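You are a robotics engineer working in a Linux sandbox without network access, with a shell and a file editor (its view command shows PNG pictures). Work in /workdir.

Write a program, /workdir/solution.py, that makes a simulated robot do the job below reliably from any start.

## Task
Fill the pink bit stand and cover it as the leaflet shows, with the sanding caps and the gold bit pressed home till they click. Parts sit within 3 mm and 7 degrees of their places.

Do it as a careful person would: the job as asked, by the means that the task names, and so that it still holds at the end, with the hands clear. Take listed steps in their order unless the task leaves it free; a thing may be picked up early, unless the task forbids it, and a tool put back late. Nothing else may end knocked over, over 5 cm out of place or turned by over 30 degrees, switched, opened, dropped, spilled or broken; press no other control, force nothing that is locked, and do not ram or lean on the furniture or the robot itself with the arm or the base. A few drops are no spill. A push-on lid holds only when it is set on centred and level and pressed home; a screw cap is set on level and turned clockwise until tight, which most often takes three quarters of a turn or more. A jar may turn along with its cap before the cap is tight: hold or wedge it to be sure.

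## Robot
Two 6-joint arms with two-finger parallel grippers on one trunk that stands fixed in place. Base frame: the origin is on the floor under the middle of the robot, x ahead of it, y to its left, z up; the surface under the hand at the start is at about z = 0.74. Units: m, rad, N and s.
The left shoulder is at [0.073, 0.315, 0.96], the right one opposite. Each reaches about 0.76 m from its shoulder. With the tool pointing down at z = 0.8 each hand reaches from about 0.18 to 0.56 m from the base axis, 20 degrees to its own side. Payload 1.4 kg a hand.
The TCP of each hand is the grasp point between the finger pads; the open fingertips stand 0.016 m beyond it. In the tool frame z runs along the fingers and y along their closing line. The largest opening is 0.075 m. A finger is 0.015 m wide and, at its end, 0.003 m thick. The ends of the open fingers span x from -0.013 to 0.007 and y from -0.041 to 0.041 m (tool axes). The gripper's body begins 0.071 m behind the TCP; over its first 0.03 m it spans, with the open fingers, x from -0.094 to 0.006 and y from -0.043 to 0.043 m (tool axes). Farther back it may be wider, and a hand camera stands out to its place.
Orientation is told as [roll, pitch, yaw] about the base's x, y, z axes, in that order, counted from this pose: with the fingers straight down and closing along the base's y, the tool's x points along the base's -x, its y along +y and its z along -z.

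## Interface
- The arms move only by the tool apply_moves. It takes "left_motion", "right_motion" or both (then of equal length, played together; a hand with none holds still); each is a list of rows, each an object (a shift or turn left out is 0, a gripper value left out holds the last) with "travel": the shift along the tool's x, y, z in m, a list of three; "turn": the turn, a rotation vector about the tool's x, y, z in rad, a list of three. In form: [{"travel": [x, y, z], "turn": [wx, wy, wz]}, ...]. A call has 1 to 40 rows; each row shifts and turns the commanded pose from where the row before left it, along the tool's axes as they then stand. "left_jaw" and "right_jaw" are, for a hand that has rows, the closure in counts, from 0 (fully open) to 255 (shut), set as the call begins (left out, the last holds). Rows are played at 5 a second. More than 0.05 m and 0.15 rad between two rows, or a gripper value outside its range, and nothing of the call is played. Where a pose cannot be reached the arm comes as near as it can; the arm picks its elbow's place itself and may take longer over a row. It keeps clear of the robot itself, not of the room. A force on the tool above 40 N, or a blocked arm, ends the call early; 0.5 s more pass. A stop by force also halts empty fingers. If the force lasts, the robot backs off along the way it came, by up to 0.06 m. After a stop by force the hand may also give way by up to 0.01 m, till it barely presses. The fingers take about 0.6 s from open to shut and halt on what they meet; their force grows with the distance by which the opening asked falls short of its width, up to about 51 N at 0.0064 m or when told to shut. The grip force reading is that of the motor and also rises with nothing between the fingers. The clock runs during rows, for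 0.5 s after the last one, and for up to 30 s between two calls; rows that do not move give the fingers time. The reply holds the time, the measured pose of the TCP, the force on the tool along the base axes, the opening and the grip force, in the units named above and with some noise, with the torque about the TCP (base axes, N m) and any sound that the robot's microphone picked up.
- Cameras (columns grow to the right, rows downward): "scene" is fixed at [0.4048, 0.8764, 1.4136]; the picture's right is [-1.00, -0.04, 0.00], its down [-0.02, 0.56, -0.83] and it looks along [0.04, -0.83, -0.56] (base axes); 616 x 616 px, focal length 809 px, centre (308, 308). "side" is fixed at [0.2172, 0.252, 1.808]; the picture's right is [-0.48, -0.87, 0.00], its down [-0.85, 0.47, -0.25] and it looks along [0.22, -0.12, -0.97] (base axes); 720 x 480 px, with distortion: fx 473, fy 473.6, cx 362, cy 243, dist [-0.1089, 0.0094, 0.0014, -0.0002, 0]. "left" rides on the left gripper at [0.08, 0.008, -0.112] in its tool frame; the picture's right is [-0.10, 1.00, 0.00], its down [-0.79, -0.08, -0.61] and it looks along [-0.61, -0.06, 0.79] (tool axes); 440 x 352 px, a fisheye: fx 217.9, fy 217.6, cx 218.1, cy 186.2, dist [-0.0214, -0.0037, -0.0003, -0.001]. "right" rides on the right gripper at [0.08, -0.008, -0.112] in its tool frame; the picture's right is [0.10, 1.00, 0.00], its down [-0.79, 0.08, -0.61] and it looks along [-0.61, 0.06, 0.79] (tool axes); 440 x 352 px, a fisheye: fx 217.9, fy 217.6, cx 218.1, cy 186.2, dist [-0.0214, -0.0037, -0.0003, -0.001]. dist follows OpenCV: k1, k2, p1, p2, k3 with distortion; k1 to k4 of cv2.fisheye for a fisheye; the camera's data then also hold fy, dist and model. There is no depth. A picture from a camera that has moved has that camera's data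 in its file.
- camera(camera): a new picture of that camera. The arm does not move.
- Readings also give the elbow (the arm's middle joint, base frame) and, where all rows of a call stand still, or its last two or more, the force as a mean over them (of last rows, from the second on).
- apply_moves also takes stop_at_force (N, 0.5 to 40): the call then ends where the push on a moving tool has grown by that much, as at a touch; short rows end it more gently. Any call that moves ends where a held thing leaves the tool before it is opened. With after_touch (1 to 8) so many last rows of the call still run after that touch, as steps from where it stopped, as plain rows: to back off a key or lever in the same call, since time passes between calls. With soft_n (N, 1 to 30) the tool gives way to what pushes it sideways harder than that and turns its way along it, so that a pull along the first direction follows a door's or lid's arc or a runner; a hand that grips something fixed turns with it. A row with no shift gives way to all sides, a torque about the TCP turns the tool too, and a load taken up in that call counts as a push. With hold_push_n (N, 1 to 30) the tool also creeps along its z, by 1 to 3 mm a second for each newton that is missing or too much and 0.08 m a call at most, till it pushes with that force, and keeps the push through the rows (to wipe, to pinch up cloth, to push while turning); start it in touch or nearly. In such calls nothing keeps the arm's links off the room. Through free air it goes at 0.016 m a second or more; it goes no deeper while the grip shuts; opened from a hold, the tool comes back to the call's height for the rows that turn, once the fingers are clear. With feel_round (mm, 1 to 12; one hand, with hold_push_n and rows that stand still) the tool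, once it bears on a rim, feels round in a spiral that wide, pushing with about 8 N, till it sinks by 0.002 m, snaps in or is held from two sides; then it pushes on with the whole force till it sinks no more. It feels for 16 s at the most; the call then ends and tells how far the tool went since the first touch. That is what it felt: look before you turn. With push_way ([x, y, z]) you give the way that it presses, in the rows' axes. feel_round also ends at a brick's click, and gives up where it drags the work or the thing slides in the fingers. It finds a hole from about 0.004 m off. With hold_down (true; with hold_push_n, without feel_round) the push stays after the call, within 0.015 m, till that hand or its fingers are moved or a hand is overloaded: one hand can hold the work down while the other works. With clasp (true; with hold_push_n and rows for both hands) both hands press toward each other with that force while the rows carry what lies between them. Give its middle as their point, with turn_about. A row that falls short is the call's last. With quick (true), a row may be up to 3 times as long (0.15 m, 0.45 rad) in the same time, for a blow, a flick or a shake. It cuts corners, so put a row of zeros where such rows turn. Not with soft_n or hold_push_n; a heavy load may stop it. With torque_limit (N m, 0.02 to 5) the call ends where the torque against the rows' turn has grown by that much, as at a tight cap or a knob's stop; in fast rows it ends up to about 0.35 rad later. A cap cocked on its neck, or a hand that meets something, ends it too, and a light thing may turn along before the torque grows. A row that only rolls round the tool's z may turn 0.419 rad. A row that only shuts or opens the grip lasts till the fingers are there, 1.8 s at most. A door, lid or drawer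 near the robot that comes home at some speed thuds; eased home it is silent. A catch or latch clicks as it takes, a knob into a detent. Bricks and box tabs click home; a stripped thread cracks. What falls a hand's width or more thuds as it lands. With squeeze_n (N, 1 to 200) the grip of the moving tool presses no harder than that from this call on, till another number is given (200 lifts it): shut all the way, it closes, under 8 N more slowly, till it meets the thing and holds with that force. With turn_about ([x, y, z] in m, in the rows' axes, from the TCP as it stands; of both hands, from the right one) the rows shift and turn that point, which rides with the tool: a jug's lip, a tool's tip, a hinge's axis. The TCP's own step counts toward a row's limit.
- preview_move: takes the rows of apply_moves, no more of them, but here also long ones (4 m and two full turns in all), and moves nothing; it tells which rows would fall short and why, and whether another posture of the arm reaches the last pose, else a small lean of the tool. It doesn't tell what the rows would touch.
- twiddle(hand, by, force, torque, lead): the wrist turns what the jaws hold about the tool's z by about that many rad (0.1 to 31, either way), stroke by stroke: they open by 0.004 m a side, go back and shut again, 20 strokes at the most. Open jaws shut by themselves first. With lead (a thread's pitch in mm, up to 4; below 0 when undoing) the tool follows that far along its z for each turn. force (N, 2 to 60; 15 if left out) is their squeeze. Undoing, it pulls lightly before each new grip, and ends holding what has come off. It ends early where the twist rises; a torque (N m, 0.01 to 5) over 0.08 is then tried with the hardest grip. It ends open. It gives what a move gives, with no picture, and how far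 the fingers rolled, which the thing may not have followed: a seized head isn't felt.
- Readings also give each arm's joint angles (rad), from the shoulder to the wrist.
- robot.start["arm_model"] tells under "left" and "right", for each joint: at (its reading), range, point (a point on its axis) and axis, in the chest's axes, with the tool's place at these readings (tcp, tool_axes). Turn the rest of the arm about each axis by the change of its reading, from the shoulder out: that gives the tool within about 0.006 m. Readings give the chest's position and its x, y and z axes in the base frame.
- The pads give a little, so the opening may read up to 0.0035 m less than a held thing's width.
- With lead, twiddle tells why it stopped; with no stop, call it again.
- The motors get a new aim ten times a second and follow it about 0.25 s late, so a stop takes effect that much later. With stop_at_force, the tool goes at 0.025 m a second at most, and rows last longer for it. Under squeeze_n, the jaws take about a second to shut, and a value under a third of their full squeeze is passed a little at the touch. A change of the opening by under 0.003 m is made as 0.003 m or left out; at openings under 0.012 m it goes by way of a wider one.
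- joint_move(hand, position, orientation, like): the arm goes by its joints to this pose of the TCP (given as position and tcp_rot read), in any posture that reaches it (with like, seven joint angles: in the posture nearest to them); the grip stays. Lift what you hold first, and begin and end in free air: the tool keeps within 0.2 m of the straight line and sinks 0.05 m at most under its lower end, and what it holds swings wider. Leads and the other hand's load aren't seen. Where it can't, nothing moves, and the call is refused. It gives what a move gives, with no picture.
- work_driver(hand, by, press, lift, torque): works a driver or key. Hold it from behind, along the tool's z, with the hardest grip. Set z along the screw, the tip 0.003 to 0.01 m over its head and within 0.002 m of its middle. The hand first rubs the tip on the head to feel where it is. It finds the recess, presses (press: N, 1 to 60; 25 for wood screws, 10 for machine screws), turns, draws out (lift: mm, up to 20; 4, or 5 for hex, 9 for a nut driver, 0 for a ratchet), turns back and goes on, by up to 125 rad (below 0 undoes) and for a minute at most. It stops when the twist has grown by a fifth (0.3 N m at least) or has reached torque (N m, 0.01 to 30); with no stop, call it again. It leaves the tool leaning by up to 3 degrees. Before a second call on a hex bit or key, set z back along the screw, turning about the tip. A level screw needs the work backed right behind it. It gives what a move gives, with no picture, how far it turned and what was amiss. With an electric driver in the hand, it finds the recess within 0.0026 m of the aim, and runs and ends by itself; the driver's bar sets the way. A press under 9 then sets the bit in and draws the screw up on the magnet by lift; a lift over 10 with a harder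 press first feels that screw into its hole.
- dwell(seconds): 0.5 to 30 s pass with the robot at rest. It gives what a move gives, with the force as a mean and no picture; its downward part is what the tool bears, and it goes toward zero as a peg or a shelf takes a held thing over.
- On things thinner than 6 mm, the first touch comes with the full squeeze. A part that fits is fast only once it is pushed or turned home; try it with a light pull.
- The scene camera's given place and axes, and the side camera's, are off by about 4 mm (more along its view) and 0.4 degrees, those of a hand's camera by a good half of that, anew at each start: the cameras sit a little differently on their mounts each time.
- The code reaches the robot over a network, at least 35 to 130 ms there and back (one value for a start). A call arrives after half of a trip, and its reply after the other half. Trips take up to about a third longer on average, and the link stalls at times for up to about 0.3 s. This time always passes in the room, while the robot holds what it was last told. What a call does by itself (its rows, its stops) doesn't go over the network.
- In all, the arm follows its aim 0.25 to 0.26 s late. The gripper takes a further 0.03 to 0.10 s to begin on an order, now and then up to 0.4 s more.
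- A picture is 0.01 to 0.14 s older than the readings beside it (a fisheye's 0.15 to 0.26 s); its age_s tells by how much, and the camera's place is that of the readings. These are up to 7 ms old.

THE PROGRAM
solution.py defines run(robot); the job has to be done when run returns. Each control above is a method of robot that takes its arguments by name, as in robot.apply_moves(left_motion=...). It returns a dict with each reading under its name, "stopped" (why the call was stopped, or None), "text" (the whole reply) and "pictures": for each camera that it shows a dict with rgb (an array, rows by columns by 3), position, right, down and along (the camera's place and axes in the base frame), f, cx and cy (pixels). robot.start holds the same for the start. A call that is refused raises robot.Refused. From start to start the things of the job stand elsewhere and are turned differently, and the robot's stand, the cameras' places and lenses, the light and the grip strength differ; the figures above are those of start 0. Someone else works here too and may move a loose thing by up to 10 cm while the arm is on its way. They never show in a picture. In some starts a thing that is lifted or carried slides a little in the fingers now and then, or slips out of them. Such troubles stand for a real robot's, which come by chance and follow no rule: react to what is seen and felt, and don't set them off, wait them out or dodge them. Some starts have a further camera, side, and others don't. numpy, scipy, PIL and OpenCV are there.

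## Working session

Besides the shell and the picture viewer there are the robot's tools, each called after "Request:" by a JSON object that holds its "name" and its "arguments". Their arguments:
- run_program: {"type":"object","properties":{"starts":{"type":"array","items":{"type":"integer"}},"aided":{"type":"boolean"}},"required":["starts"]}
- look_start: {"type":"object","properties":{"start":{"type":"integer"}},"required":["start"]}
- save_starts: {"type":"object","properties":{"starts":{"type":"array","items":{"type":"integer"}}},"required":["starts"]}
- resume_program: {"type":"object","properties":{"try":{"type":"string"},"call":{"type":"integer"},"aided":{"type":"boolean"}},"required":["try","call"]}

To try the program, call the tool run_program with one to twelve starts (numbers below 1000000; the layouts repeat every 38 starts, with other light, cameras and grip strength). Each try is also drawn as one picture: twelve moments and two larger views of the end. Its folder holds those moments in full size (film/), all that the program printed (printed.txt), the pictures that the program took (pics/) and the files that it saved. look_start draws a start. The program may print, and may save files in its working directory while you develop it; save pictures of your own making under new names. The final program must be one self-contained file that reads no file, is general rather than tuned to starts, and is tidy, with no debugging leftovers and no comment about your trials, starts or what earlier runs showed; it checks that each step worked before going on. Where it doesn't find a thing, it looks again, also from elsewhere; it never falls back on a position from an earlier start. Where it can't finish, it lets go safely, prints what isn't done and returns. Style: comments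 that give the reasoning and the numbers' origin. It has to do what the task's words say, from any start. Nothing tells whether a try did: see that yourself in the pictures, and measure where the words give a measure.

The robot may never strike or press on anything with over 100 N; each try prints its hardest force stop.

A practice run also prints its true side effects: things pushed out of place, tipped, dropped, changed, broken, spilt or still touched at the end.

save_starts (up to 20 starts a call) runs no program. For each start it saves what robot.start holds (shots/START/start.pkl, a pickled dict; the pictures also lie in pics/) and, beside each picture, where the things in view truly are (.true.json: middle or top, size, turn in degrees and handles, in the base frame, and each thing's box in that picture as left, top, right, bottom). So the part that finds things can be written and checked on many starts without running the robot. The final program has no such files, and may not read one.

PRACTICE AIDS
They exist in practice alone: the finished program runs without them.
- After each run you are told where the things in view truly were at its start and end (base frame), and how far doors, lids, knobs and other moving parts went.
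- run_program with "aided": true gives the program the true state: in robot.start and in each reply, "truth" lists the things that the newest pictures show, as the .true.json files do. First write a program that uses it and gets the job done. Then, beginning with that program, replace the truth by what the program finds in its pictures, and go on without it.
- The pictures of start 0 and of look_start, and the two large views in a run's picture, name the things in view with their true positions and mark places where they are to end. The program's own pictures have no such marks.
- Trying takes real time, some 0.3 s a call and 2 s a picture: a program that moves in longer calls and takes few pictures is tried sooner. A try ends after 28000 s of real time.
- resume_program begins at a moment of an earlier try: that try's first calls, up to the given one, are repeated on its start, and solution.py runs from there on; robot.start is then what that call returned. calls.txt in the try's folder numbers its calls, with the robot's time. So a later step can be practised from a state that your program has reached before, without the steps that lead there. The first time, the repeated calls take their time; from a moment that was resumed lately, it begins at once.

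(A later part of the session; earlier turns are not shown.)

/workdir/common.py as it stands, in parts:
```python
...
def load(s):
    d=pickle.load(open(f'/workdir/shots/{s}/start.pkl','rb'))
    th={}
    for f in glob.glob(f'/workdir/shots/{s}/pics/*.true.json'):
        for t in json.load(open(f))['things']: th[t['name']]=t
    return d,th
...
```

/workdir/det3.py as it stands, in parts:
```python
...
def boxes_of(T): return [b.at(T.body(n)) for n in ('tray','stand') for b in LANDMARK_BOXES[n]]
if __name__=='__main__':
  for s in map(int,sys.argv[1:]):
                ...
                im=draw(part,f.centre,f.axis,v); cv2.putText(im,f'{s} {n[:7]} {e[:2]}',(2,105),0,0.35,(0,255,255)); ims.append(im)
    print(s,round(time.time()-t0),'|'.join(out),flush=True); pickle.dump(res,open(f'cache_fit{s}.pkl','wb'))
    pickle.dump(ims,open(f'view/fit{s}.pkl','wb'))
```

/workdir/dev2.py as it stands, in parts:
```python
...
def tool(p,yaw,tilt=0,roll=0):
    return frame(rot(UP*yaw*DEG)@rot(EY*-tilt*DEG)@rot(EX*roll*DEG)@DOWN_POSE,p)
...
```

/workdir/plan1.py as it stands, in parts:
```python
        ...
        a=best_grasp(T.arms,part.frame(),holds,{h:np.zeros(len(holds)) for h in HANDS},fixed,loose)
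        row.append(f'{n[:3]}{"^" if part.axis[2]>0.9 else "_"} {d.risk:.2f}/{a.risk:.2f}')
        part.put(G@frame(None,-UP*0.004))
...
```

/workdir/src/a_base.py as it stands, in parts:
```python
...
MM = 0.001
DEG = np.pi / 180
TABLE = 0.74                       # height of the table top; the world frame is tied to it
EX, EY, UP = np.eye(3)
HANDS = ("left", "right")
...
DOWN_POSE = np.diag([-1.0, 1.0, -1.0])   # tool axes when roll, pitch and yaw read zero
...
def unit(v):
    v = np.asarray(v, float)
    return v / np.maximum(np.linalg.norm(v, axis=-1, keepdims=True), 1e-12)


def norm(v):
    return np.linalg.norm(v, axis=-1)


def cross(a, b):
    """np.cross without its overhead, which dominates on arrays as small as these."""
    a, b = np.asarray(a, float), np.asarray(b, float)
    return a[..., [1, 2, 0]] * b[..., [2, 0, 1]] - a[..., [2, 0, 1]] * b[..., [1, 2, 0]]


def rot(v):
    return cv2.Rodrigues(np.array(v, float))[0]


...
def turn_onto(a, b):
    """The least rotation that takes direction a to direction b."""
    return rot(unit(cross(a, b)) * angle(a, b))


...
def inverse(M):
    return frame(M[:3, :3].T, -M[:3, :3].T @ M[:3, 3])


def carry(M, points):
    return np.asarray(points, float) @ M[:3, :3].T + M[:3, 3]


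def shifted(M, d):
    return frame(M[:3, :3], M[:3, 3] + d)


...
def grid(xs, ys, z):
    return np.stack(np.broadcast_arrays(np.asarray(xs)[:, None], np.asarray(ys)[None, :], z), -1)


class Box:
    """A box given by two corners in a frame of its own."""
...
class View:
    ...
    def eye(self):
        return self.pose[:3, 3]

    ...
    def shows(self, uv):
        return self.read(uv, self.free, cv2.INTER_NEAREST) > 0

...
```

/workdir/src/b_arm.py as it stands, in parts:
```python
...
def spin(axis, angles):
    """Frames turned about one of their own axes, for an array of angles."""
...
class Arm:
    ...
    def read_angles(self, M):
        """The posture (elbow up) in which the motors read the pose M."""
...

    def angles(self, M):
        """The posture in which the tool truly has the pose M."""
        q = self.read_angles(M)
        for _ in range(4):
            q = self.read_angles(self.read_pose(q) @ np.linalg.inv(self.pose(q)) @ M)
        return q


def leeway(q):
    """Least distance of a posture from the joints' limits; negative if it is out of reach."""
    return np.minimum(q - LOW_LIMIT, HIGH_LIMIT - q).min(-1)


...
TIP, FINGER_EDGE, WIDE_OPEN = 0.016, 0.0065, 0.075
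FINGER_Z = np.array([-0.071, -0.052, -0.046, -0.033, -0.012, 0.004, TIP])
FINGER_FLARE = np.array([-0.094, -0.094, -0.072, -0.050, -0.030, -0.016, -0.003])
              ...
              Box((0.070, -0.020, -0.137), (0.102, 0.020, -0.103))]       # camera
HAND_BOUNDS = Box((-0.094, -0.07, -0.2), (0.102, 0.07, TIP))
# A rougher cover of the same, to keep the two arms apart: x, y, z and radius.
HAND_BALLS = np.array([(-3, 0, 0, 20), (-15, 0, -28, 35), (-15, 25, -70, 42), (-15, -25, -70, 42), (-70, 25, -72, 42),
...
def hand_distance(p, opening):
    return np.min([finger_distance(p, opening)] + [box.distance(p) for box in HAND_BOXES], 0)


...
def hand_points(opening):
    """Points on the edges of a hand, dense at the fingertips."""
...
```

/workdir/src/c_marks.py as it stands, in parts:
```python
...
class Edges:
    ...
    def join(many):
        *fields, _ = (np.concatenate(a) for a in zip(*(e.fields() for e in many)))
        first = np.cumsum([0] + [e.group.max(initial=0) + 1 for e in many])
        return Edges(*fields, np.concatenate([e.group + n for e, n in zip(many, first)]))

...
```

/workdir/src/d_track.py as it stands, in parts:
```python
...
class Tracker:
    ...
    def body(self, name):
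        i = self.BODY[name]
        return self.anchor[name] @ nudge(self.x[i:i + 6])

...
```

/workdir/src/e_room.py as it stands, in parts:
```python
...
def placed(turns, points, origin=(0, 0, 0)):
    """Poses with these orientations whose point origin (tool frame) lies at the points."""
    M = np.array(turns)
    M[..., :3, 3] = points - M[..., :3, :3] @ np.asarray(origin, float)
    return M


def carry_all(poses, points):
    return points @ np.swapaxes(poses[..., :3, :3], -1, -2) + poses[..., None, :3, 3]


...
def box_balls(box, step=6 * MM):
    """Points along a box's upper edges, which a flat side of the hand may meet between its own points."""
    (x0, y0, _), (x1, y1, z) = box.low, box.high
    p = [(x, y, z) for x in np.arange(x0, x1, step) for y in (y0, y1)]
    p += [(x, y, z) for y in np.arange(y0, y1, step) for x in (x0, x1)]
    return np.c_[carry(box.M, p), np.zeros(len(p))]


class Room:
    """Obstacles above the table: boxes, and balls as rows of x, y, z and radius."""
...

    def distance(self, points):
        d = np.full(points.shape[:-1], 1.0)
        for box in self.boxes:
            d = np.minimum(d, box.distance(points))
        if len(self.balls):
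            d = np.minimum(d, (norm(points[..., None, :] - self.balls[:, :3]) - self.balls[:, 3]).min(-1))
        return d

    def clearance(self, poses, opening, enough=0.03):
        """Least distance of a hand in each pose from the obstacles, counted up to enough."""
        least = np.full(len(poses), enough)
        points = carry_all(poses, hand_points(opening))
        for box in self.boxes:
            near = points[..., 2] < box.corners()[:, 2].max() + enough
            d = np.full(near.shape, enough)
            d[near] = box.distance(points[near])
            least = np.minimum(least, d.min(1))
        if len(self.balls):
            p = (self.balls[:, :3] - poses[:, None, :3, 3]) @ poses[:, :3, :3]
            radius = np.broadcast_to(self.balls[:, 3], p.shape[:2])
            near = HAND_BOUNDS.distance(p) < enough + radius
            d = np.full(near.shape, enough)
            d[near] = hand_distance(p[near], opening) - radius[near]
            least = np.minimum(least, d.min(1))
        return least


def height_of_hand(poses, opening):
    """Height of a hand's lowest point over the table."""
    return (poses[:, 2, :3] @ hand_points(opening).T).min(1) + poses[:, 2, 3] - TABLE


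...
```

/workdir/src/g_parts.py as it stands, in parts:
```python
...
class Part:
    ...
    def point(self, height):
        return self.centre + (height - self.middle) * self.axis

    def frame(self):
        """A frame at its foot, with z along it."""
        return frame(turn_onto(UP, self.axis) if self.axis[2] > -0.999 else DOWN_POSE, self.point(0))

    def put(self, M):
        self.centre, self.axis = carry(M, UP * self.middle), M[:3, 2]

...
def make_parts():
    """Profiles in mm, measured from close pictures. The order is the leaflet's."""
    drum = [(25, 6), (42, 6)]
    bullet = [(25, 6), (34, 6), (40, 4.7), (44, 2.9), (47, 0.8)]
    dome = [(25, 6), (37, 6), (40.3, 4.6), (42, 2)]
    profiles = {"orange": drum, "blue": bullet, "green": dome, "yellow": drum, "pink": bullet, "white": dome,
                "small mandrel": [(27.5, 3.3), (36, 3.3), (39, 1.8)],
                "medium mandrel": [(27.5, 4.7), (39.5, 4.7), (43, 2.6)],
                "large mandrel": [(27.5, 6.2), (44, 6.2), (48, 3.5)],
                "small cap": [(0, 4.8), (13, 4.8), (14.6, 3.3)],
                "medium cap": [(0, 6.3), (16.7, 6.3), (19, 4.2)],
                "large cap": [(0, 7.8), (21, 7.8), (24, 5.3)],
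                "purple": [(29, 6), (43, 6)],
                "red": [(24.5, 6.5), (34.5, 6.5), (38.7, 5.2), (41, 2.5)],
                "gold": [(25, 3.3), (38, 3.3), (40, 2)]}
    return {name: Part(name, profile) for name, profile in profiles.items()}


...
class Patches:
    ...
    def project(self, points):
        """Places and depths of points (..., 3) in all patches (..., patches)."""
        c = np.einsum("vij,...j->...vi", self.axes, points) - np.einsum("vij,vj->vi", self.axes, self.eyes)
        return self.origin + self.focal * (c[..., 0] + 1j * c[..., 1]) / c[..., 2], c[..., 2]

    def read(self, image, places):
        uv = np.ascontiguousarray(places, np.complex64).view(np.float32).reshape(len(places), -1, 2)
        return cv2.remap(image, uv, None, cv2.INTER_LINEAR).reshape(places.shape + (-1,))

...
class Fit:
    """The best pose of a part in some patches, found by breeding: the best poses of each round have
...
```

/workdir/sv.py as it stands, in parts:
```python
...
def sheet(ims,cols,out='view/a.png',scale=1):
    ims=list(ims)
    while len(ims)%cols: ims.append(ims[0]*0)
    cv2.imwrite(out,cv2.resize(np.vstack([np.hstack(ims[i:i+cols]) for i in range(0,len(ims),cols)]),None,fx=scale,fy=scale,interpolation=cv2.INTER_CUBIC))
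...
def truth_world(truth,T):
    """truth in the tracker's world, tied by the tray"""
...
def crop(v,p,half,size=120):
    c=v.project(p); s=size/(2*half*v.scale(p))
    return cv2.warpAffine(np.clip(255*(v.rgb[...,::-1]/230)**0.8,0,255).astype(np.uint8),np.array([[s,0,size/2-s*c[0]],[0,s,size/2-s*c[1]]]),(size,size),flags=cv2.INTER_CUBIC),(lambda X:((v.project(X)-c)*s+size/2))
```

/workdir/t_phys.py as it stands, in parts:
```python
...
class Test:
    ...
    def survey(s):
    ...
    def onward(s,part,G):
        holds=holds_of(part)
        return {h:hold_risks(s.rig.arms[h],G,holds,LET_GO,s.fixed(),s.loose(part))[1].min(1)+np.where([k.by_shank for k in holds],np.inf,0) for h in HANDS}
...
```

```bash
cd /workdir; python - <<'E'
p='/workdir/src/g_parts.py'; s=open(p).read()
s=s.replace('''        """A frame at its foot, with z along it."""
        return frame(turn_onto(UP, self.axis) if self.axis[2] > -0.999 else DOWN_POSE, self.point(0))
''','''        """A frame at its foot, with z along it and y level."""
        level = unit(cross(UP, self.axis) + 1e-9 * EY)
        return frame(np.stack([cross(level, self.axis), level, self.axis], 1), self.point(0))
''')
open(p,'w').write(s)
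p='/workdir/src/b_arm.py'; s=open(p).read()
s=s.replace('''    def angles(self, M):
        """The posture in which the tool truly has the pose M."""
        q = self.read_angles(M)
        for _ in range(4):''','''    def angles(self, M, passes=4):
        """The posture in which the tool truly has the pose M; each pass gains a digit."""
        q = self.read_angles(M)
        for _ in range(passes):''')
open(p,'w').write(s)
p='/workdir/src/e_room.py'; s=open(p).read()
s=s.replace('''    def distance(self, points):
        d = np.full''','''    def near(self, point, reach):
        return Room([box for box in self.boxes if box.distance(point) < reach],
                    [self.balls[norm(self.balls[:, :3] - point) < reach]])

    def distance(self, points):
        d = np.full''')
a=s.index("        points = carry_all(poses, hand_points(opening))\n        for box"); b=s.index("def height_of_hand")
s=s[:a]+'''        points = carry_all(poses, hand_points(opening))
        for box in self.boxes:
            corners = box.corners()
            pose, k = np.nonzero(points[..., 2] < corners[:, 2].max() + enough)
            np.minimum.at(least, pose, box.distance(points[pose, k]))
        # Only the balls matter that come close to the rough cover of the hand.
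        p = (self.balls[:, :3] @ poses[:, :3, :3] - (poses[:, None, :3, 3] @ poses[:, :3, :3]))
        reach = enough + self.balls[:, 3]
        pose, k = np.nonzero((np.abs(p[..., 1]) < 0.075 + reach) & (p[..., 2] < TIP + reach))
        p, reach = p[pose, k], reach[k]
        near = (p[:, 2] < -0.06 + reach) | ((np.abs(p[:, 1]) < opening / 2 + 0.03 + reach) & (p[:, 0] < FINGER_EDGE + reach))
        np.minimum.at(least, pose[near], hand_distance(p[near], opening) - self.balls[k[near], 3])
        return least


'''+s[b:]
open(p,'w').write(s)
p='/workdir/src/b_arm.py'; s=open(p).read()
s=s.replace("HAND_BOUNDS = Box((-0.094, -0.07, -0.2), (0.102, 0.07, TIP))\n","")
open(p,'w').write(s)
E
cat > src/h_plan.py <<'E'
from g_parts import *


# ---------------------------------------------------------------- planning a grasp
# Each way to do a step gets a risk, a rough chance of trouble, and the least risky is taken.
# A bit that lies flat can be carried straight to its hole only if it happens to point the right
# way: the hand has to lean back by 35 degrees to take it and forward by 55 to stand it up. Any other
# is first laid out on the bare end of the table, pointing that way.

SPINS = np.arange(0, 360, 10) * DEG
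LET_GO = 6 * MM                    # the jaws open by this much to release a part
PAD_MIDDLE = 1 * MM                # x of the middle of the fingertips


class Hold:
    """A way to have a part between the pads: M is the part's frame in the tool's."""

    def __init__(self, M, origin, width, risk, slant=None):
        self.M, self.origin, self.width, self.risk, self.slant = M, origin, width, risk, slant


def side_hold(part, slant, height, depth):
    """The pads on a part's sides. slant is the angle from the fingers' direction to its foot, toward
    the camera; the point at that height of its axis lies at depth along the tool."""
    origin, turn = np.array([PAD_MIDDLE, 0, depth]), rot(EY * (slant + np.pi))
    M = frame(turn, origin - height * turn[:, 2])
    x, _, z = carry(M, part.heights[:, None] * UP).T
    inside = np.min([FINGER_EDGE - x, TIP - z, 0.7 * (x - np.interp(z, FINGER_Z, FINGER_FLARE))], 0)
    # The pads may meet what lies up to 1.5 mm outside them, and can count on what is as far inside.
    width = 2 * part.radii[inside > -1.5 * MM].max()
    borne = inside[(inside > 1.5 * MM) & (part.radii > width / 2 - 0.4 * MM)]
    risk = 0.2 * np.exp(-len(borne) / 3) + 0.3 * np.exp(-borne.max(initial=0) / (1.5 * MM))
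    balls = part.balls(M)
    if len(borne) < 3 or np.min(hand_distance(balls[:, :3], width + MM) - balls[:, 3]) < 0:
        risk = np.inf
    if width < 3 * MM:                     # by the shank, which leaves nothing to go into a hole
        return Hold(M, origin, width, risk + 0.04)
    return Hold(M, origin, width, risk, slant)


def end_hold(part, side, depth):
    """The pads on a part's two ends, for one that lies along a wall."""
    origin, turn = np.array([PAD_MIDDLE, 0, depth]), rot(EX * side * np.pi / 2)
    return Hold(frame(turn, origin - part.length / 2 * turn[:, 2]), origin, part.length, 0.07 if part.is_cap else 0.16)


@functools.lru_cache(maxsize=None)
def holds_of(part):
    head = np.arange(part.length - 2 * MM, part.profile[0, 0] + 2.9 * MM, -3.5 * MM)[:5]
    shank = [] if part.is_cap else [0.007, 0.016]
    slants = np.r_[-150:-44:15, -30:46:15, 50, 55, 60, 75:151:15, 180] * DEG
    holds = [side_hold(part, slant, height, depth) for slant in slants for height in [*head, *shank]
             for depth in (0.006, 0.0095, 0.012, 0.0138)]
    holds += [end_hold(part, side, depth) for side in (-1, 1) for depth in (0.0115, 0.013)]
    return [hold for hold in holds if hold.risk < 0.25]


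def nearness(clearance):
    """Risk of passing a thing this closely, when place and motion are each good to a millimetre."""
    return np.where(clearance > 0, 0.25 * np.exp(-np.maximum(clearance, 0) / (1.4 * MM)), 0.25 - clearance / (12 * MM))


def pose_risks(arm, poses, opening, fixed, loose):
    """Risk of having a hand in each pose, among things that give way and things that do not."""
    risk = np.full(len(poses), np.inf)
    at = np.flatnonzero(poses[:, 2, 2] < -0.4)
    height = height_of_hand(poses[at], opening)
    at, height = at[height > 0.5 * MM], height[height > 0.5 * MM]
    free = leeway(arm.angles(poses[at], 1))
    at, height, free = (a[free > 0.07] for a in (at, height, free))
    hard = fixed.clearance(poses[at], opening, 0.008)
    at, height, free, hard = (a[hard > -0.5 * MM] for a in (at, height, free, hard))
    risk[at] = (nearness(hard) + 0.2 * nearness(height) + nearness(loose.clearance(poses[at], opening, 0.008))
                + 0.04 * np.exp(-free / 0.15))
    return risk


def hold_risks(arm, M, holds, extra, fixed, loose):
    """Tool poses and their risks for each hold and each spin about a part at M, with the jaws open by extra."""
    fixed, loose = fixed.near(M[:3, 3], 0.25), loose.near(M[:3, 3], 0.25)
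    poses = M @ spin(2, SPINS) @ np.array([inverse(hold.M) for hold in holds])[:, None]
    risks = np.full(poses.shape[:2], np.inf)
    openings = np.round([hold.width + extra for hold in holds], 3)
    for opening in np.unique(openings):
        these = openings == opening
        risks[these] = pose_risks(arm, poses[these].reshape(-1, 4, 4), opening, fixed, loose).reshape(-1, len(SPINS))
    return poses, risks


def approach_risk(arm, pose, opening, fixed, loose):
    """The worst on the way straight down to a pose."""
    above = np.array([shifted(pose, UP * h * MM) for h in (0, 4, 8, 13, 19, 26, 35)])
    return pose_risks(arm, above, round(opening, 3), fixed, loose).max()


class Plan:
    """A hand at a pose, with a part in a hold and the jaws at an opening."""

    def __init__(self, risk=np.inf, hand=None, hold=None, pose=None, opening=None):
        self.risk, self.hand, self.hold, self.pose, self.opening = risk, hand, hold, pose, opening


def best_plan(arms, M, holds, onward, fixed, loose, extras=(5 * MM, 9 * MM, 15 * MM), noise=0):
    """The least risky way to have a hand round a part at M. onward gives, by hand, what each hold
    risks besides; noise lets a second try differ from the first."""
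    options = []
    for hand, later in onward.items():
        usable = np.flatnonzero(later < np.inf)
        for extra in extras if len(usable) else ():
            poses, risks = hold_risks(arms[hand], M, [holds[i] for i in usable], extra, fixed, loose)
            besides = later[usable, None] + noise * Fit.RANDOM.random(len(SPINS)) + noise * Fit.RANDOM.random()
            total = risks + besides
            for i, j in zip(*np.unravel_index(np.argsort(total, None)[:25], total.shape)):
                options.append((total[i, j], (besides + 0 * total)[i, j], hand, holds[usable[i]], poses[i, j], extra))
    best = Plan()
    for total, besides, hand, hold, pose, extra in sorted(options, key=lambda option: option[0]):
        if total >= best.risk:
            break
        risk = besides + approach_risk(arms[hand], pose, hold.width + extra, fixed, loose)
        if risk < best.risk:
            best = Plan(risk, hand, hold, pose, hold.width + extra)
    return best


def goal_risks(arm, goal, holds, fixed, loose):
    """What each hold risks in taking a part and bringing it to its goal. The more a hand leans, the
    more it slips sideways when it pushes down."""
    fit = [i for i, hold in enumerate(holds) if hold.slant is not None and abs(hold.slant) < 61 * DEG]
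    risks = np.full(len(holds), np.inf)
    risks[fit] = hold_risks(arm, goal, [holds[i] for i in fit], LET_GO, fixed, loose)[1].min(1)
    risks[fit] += [holds[i].risk + 0.04 * holds[i].slant ** 2 for i in fit]
    return risks


def lying_frames(part, places, headings, rise):
    """Frames of a part with its middle over the places, rising by an angle, just clear of the table."""
    turns = spin(2, headings) @ spin(1, np.pi / 2 - rise)
    skin = part.skin @ turns[0, 2, :3]
    return placed(turns[None] + 0 * places[:, None, :1, None], (places + UP * (0.8 * MM - skin.min()))[:, None],
                  UP * part.middle).reshape(-1, 4, 4)


RISES = np.array([0, 25, -25, 50, -50]) * DEG      # a part let go at an angle falls over by itself


def rise_risk(rise):
    return 0.12 * abs(rise)


@functools.lru_cache(maxsize=None)
def lay_risks(part):
    """What each hold risks in taking a part and laying it down, wherever that may be."""
    risks = []
    for hold in holds_of(part):
        frames = [lying_frames(part, np.array([[0, 0, TABLE]]), np.zeros(1), rise)[0] for rise in RISES]
        poses = np.array(frames)[:, None] @ spin(2, SPINS) @ inverse(hold.M)
        height = height_of_hand(poses.reshape(-1, 4, 4), round(hold.width + LET_GO, 3)).reshape(len(RISES), -1)
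        drop = np.where(poses[..., 2, 2] < -0.55, np.maximum(MM - height, 0), np.inf).min(1)
        risks.append(hold.risk + np.min(rise_risk(RISES) + drop / (100 * MM)))
    return np.array(risks)


@functools.lru_cache(maxsize=None)
def leaning_grasp(part):
    """The pose, in a lying part's frame, of the hand that takes it leaning back, and its opening."""
    M = lying_frames(part, np.array([[0, 0, TABLE - 0.8 * MM]]), np.zeros(1), 0)[0]
    holds = [hold for hold in holds_of(part) if hold.slant and abs(hold.slant - 55 * DEG) < DEG]
    options = [(hold, spin(2, turn) @ inverse(hold.M)) for hold in holds for turn in (0, np.pi)]
    hold, pose = min(options, key=lambda o: o[0].risk + nearness(height_of_hand((M @ o[1])[None], 0.02)[0]))
    return pose, round(hold.width + 9 * MM, 3)


def best_lay(arms, hand, part, hold, onward, fixed, loose):
    """Where to lay a held part so that a hand can take it leaning back: (plan, the part's frame).
    onward gives, by hand, what that risks later on."""
    side = 1 if hand == "left" else -1
    places = grid([0.27, 0.31, 0.35], side * np.arange(-0.1, 0.46, 0.05), TABLE).reshape(-1, 3)
    headings = np.arange(0, 360, 20) * DEG
    flat = lying_frames(part, places, headings, 0)
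    grasp, opening = leaning_grasp(part)
    later = np.min([risk + pose_risks(arms[h], flat @ grasp, opening, fixed, loose) for h, risk in onward.items()], 0)
    # It should lie well apart from all else, so that it is easy to see and may roll a little.
    beads = carry_all(flat, part.balls(np.eye(4))[:, :3])
    later += 0.3 * np.exp(-np.minimum(fixed.distance(beads), loose.distance(beads)).min(1) / 0.025)
    order = np.argsort(np.minimum(later, 9) + 0.02 * Fit.RANDOM.random(len(later)))[:60]
    best, opening = (Plan(), None), round(hold.width + LET_GO, 3)
    for rise in RISES:
        frames = lying_frames(part, places, headings, rise)[order]
        poses = (frames[:, None] @ spin(2, SPINS) @ inverse(hold.M)).reshape(-1, 4, 4)
        drop = np.maximum(1.5 * MM - height_of_hand(poses, opening), 0)
        poses[:, 2, 3] += drop
        risks = pose_risks(arms[hand], poses, opening, fixed, loose) + drop / (100 * MM) + rise_risk(rise)
        risks += np.repeat(np.minimum(later[order], 1), len(SPINS))
        i = risks.argmin()
        if risks[i] < best[0].risk:
            best = Plan(risks[i], hand, hold, poses[i], opening), frames[i // len(SPINS)]
    return best
E
cat > plan2.py <<'E'
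from det3 import *
if __name__=='__main__':
  parts=make_parts()
  for s in map(int,sys.argv[1:]):
    V,truth,T=survey(s); tw,X=truth_world(truth,T); B=boxes_of(T); res=pickle.load(open(f'cache_fit{s}.pkl','rb'))
    for n,p in parts.items(): p.centre,p.axis=res.get(n,(np.array([0.3,0.6,0.746]),EX))
    S=T.body('stand'); t0=time.time(); row=[]
    for n,part in parts.items():
        fixed=Room(B,[box_balls(b) for b in B]); loose=Room([],[p.balls() for p in parts.values()]); holds=holds_of(part)
        if n in HOLES: G=S@frame(None,HOLES[n]-UP*0.010)
        elif part.is_cap: G=S@frame(None,HOLES[n.replace('cap','mandrel')]+UP*0.02)
        else: G=S@frame(None,CUP+UP*0.05)
        others=Room([],[p.balls() for p in parts.values() if p is not part and not (part.is_cap and p.name==n.replace('cap','mandrel'))])
        on={h:goal_risks(T.arms[h],G,holds,fixed,others) for h in HANDS}
        d=best_plan(T.arms,part.frame(),holds,on,fixed,loose); x=''
        if d.risk>0.15:
            a=best_plan(T.arms,part.frame(),holds,{h:lay_risks(part) for h in HANDS},fixed,loose)
            k55=[i for i,k in enumerate(holds) if k.slant and abs(k.slant-55*DEG)<DEG]
            x=f'/{a.risk:.2f}'+('' if a.hold is None else 'e' if a.hold.width==part.length else 's' if a.hold.slant is None else '')
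            if a.risk<9: l,F=best_lay(T.arms,a.hand,part,a.hold,{h:on[h][k55].min() for h in HANDS},fixed,others); x+=f'+{l.risk:.2f}'
            if a.risk>0.3: x='**'+x
        row.append(f'{n[:3]}{"^" if part.axis[2]>0.9 else "_"}{min(d.risk,9):.2f}{x}'.replace('0.','.').replace('9.00','-'))
        part.put(G@frame(None,-UP*0.004))
    print(s,round(time.time()-t0),' '.join(row),flush=True)
E
export OMP_NUM_THREADS=1 OPENBLAS_NUM_THREADS=1; python plan2.py 1 2 3 4 5 6 8 > o1.txt 2>&1 & python plan2.py 10 14 18 23 25 31 37 > o2.txt 2>&1; wait; cat o1.txt o2.txt
```

```text
/workdir/src/h_plan.py:114: RuntimeWarning: invalid value encountered in multiply
  options.append((total[i, j], (besides + 0 * total)[i, j], hand, holds[usable[i]], poses[i, j], extra))
1 15 ora_-/.24s+.05 blu^.03 gre_-/.05+.06 yel_-**/.33e+.05 pin^.04 whi_-**/inf sma^.06 med_-/.10s+.11 lar_-/.08s+.07 sma_-/.19+.07 med^.04 lar_.11 pur_-/.19s+.06 red_-/.11+.06 gol^.02
2 17 ora_-/.20+.06 blu^.02 gre^.02 yel^.01 pin^.02 whi^.01 sma^.04 med_-/.07s+.11 lar_-/.09+.06 sma^.06 med_-/.09+.06 lar^.02 pur^.01 red_-**/inf gol^.01
3 26 ora^.01 blu^.02 gre^.01 yel_-/.21s+.06 pin^.02 whi_-**/inf sma^.04 med^.02 lar_.11 sma^.29**/.38+.17 med^.03 lar^.02 pur_.92/.05+.06 red^.02 gol^.03
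4 22 ora^.03 blu_-/.09+.06 gre_-/.11+.06 yel^.02 pin_-/.17s+.06 whi_-/.20s+.05 sma^.07 med^.03 lar^.02 sma_-**/inf med^.05 lar^.02 pur_-/.06s+.08 red_-/.05+.06 gol^.02
5 10 ora_-/.09+.06 blu_-**/inf gre_-/.13s+.07 yel_-/.11+.06 pin^.02 whi^.02 sma^.07 med^.05 lar_-/.10s+.06 sma_-**/inf med^.05 lar_.11 pur^.02 red_.10 gol^.01
6 17 ora_-/.06s+.07 blu^.02 gre^.02 yel^.01 pin_.47/.09s+.09 whi_-/.21+.06 sma^.05 med_-/.14+.09 lar_.25/.12s+.06 sma^.07 med^.04 lar^.02 pur^.02 red^.02 gol^.01
8 14 ora^.01 blu^.02 gre^.01 yel_-/.07s+.07 pin_-/.20s+.06 whi^.02 sma^.04 med_-/.14+.10 lar_-/.09s+.06 sma_-**/inf med_.16/.05+.05 lar_.13 pur_.13 red^.02 gol^.02
/workdir/src/h_plan.py:114: RuntimeWarning: invalid value encountered in multiply
  options.append((total[i, j], (besides + 0 * total)[i, j], hand, holds[usable[i]], poses[i, j], extra))
10 26 ora_.16/.06s+.08 blu^.02 gre^.01 yel_-/.08+.06 pin_-/.08s+.07 whi^.02 sma^.04 med_-/.11s+.11 lar_-/.07s+.07 sma^.20**/.30+.17 med_.10 lar^.01 pur^.01 red^.02 gol^.02
14 17 ora_-**/.51+.05 blu_-/.25+.07 gre_-/.16s+.06 yel_-/.05+.06 pin_-/.17+.07 whi^.02 sma^.04 med^.02 lar^.02 sma_-**/inf med^.03 lar_.08 pur_.83/.05+.06 red_-/.05+.06 gol^.03
18 21 ora^.03 blu^.04 gre_-/.08s+.08 yel^.02 pin_-**/.36s+.06 whi_-**/inf sma^.09 med_-/.13s+.10 lar_-/.10+.06 sma^.07 med^.05 lar^.04 pur^.03 red_-/.07+.06 gol^.02
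23 13 ora^.01 blu_-**/.31s+.06 gre_.12 yel_-/.12+.06 pin_-/.24+.06 whi^.04 sma^.04 med_-**/inf lar_-/.23s+.07 sma^.05 med_.81/.18e+.05 lar_-/.07+.05 pur_-/.14s+.06 red^.04 gol^.03
25 14 ora^.02 blu_-**/inf gre^.08 yel_-/.18+.06 pin_.37/.06s+.09 whi_.11 sma^.05 med_-/.14s+.09 lar^.02 sma^.05 med_-/.28e+.05 lar^.02 pur^.02 red_.11 gol^.01
31 13 ora_.11 blu^.04 gre^.02 yel_-/.24+.06 pin_.34/.07+.06 whi^.02 sma^.07 med_-/.09s+.11 lar_-/.20e+.05 sma^.07 med^.04 lar^.02 pur_-**/inf red_-/.09s+.07 gol^.02
37 15 ora_-**/.31+.06 blu_-/.25+.06 gre_.10 yel_.88/.15s+.06 pin^.02 whi^.02 sma^.04 med_-**/inf lar_.11 sma_-**/.34+.09 med_-/.09+.07 lar^.01 pur_-/.09+.06 red_-/.09+.07 gol^.02
```

```bash
cd /workdir; cat > hard1.py <<'E'
from det3 import *
H=[(1,'white'),(1,'yellow'),(2,'red'),(3,'white'),(3,'small cap'),(4,'small cap'),(5,'blue'),(5,'small cap'),(8,'small cap'),(14,'small cap'),(18,'white'),(18,'pink'),(23,'medium mandrel'),(23,'blue'),(25,'blue'),(31,'purple'),(37,'medium mandrel'),(37,'small cap')]
if __name__=='__main__':
  parts=make_parts(); ims=[]
  for s,n in H:
    V,truth,T=survey(s); res=pickle.load(open(f'cache_fit{s}.pkl','rb')); c,a=res[n]; Tr=T.body('tray')
    print(s,n,c.round(3).tolist(),'r',norm((c-SHOULDER['left'])[:2]).round(2),'tray',(carry(inverse(Tr),c)/MM).round().tolist(),(a@Tr[:3,:3]).round(1).tolist())
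    v=max(V[1:10],key=lambda v:-unit(c-v.eye)[2]+v.shows(v.project(c)))
    im=crop(v,c,0.055,240)[0]; cv2.putText(im,f'{s} {n}',(2,230),0,0.5,(0,255,255)); ims.append(im)
  sheet(ims,6)
E
python hard1.py
```

```text
1 white [0.617, 0.07, 0.745] r 0.6 tray [77.0, -21.0, 5.0] [0.7, -0.7, -0.1]
1 yellow [0.547, 0.165, 0.745] r 0.5 tray [8.0, 75.0, 5.0] [1.0, 0.0, -0.0]
2 red [0.552, 0.242, 0.746] r 0.5 tray [73.0, 50.0, 6.0] [0.1, 1.0, 0.0]
3 white [0.565, 0.223, 0.751] r 0.51 tray [60.0, 40.0, 11.0] [0.2, 1.0, -0.0]
3 small cap [0.56, 0.167, 0.747] r 0.52 tray [58.0, -16.0, 7.0] [0.1, -0.1, 1.0]
4 small cap [0.583, 0.164, 0.744] r 0.54 tray [104.0, 16.0, 4.0] [0.3, 0.9, -0.0]
5 blue [0.455, 0.121, 0.745] r 0.43 tray [-29.0, -79.0, 5.0] [0.9, -0.4, -0.0]
5 small cap [0.472, 0.124, 0.746] r 0.45 tray [-12.0, -76.0, 5.0] [0.9, -0.3, -0.4]
8 small cap [0.55, 0.104, 0.744] r 0.53 tray [56.0, -73.0, 4.0] [1.0, -0.1, -0.0]
14 small cap [0.476, 0.241, 0.75] r 0.42 tray [-55.0, -1.0, 10.0] [0.0, 1.0, -0.0]
18 white [0.596, 0.092, 0.751] r 0.58 tray [56.0, -50.0, 11.0] [0.2, -1.0, 0.0]
18 pink [0.602, 0.139, 0.751] r 0.57 tray [63.0, -3.0, 11.0] [0.0, 1.0, -0.0]
23 medium mandrel [0.575, 0.208, 0.744] r 0.52 tray [81.0, 26.0, 4.0] [0.9, -0.4, -0.2]
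23 blue [0.574, 0.173, 0.745] r 0.53 tray [80.0, -8.0, 5.0] [-1.0, 0.1, 0.0]
25 blue [0.594, 0.121, 0.745] r 0.56 tray [105.0, 39.0, 5.0] [-0.0, -1.0, 0.0]
31 purple [0.616, 0.188, 0.745] r 0.57 tray [74.0, 61.0, 5.0] [0.3, 0.9, -0.0]
37 medium mandrel [0.502, 0.269, 0.744] r 0.44 tray [20.0, 72.0, 4.0] [-1.0, 0.1, 0.0]
37 small cap [0.422, 0.165, 0.75] r 0.39 tray [-61.0, -32.0, 10.0] [1.0, 0.2, 0.0]
```

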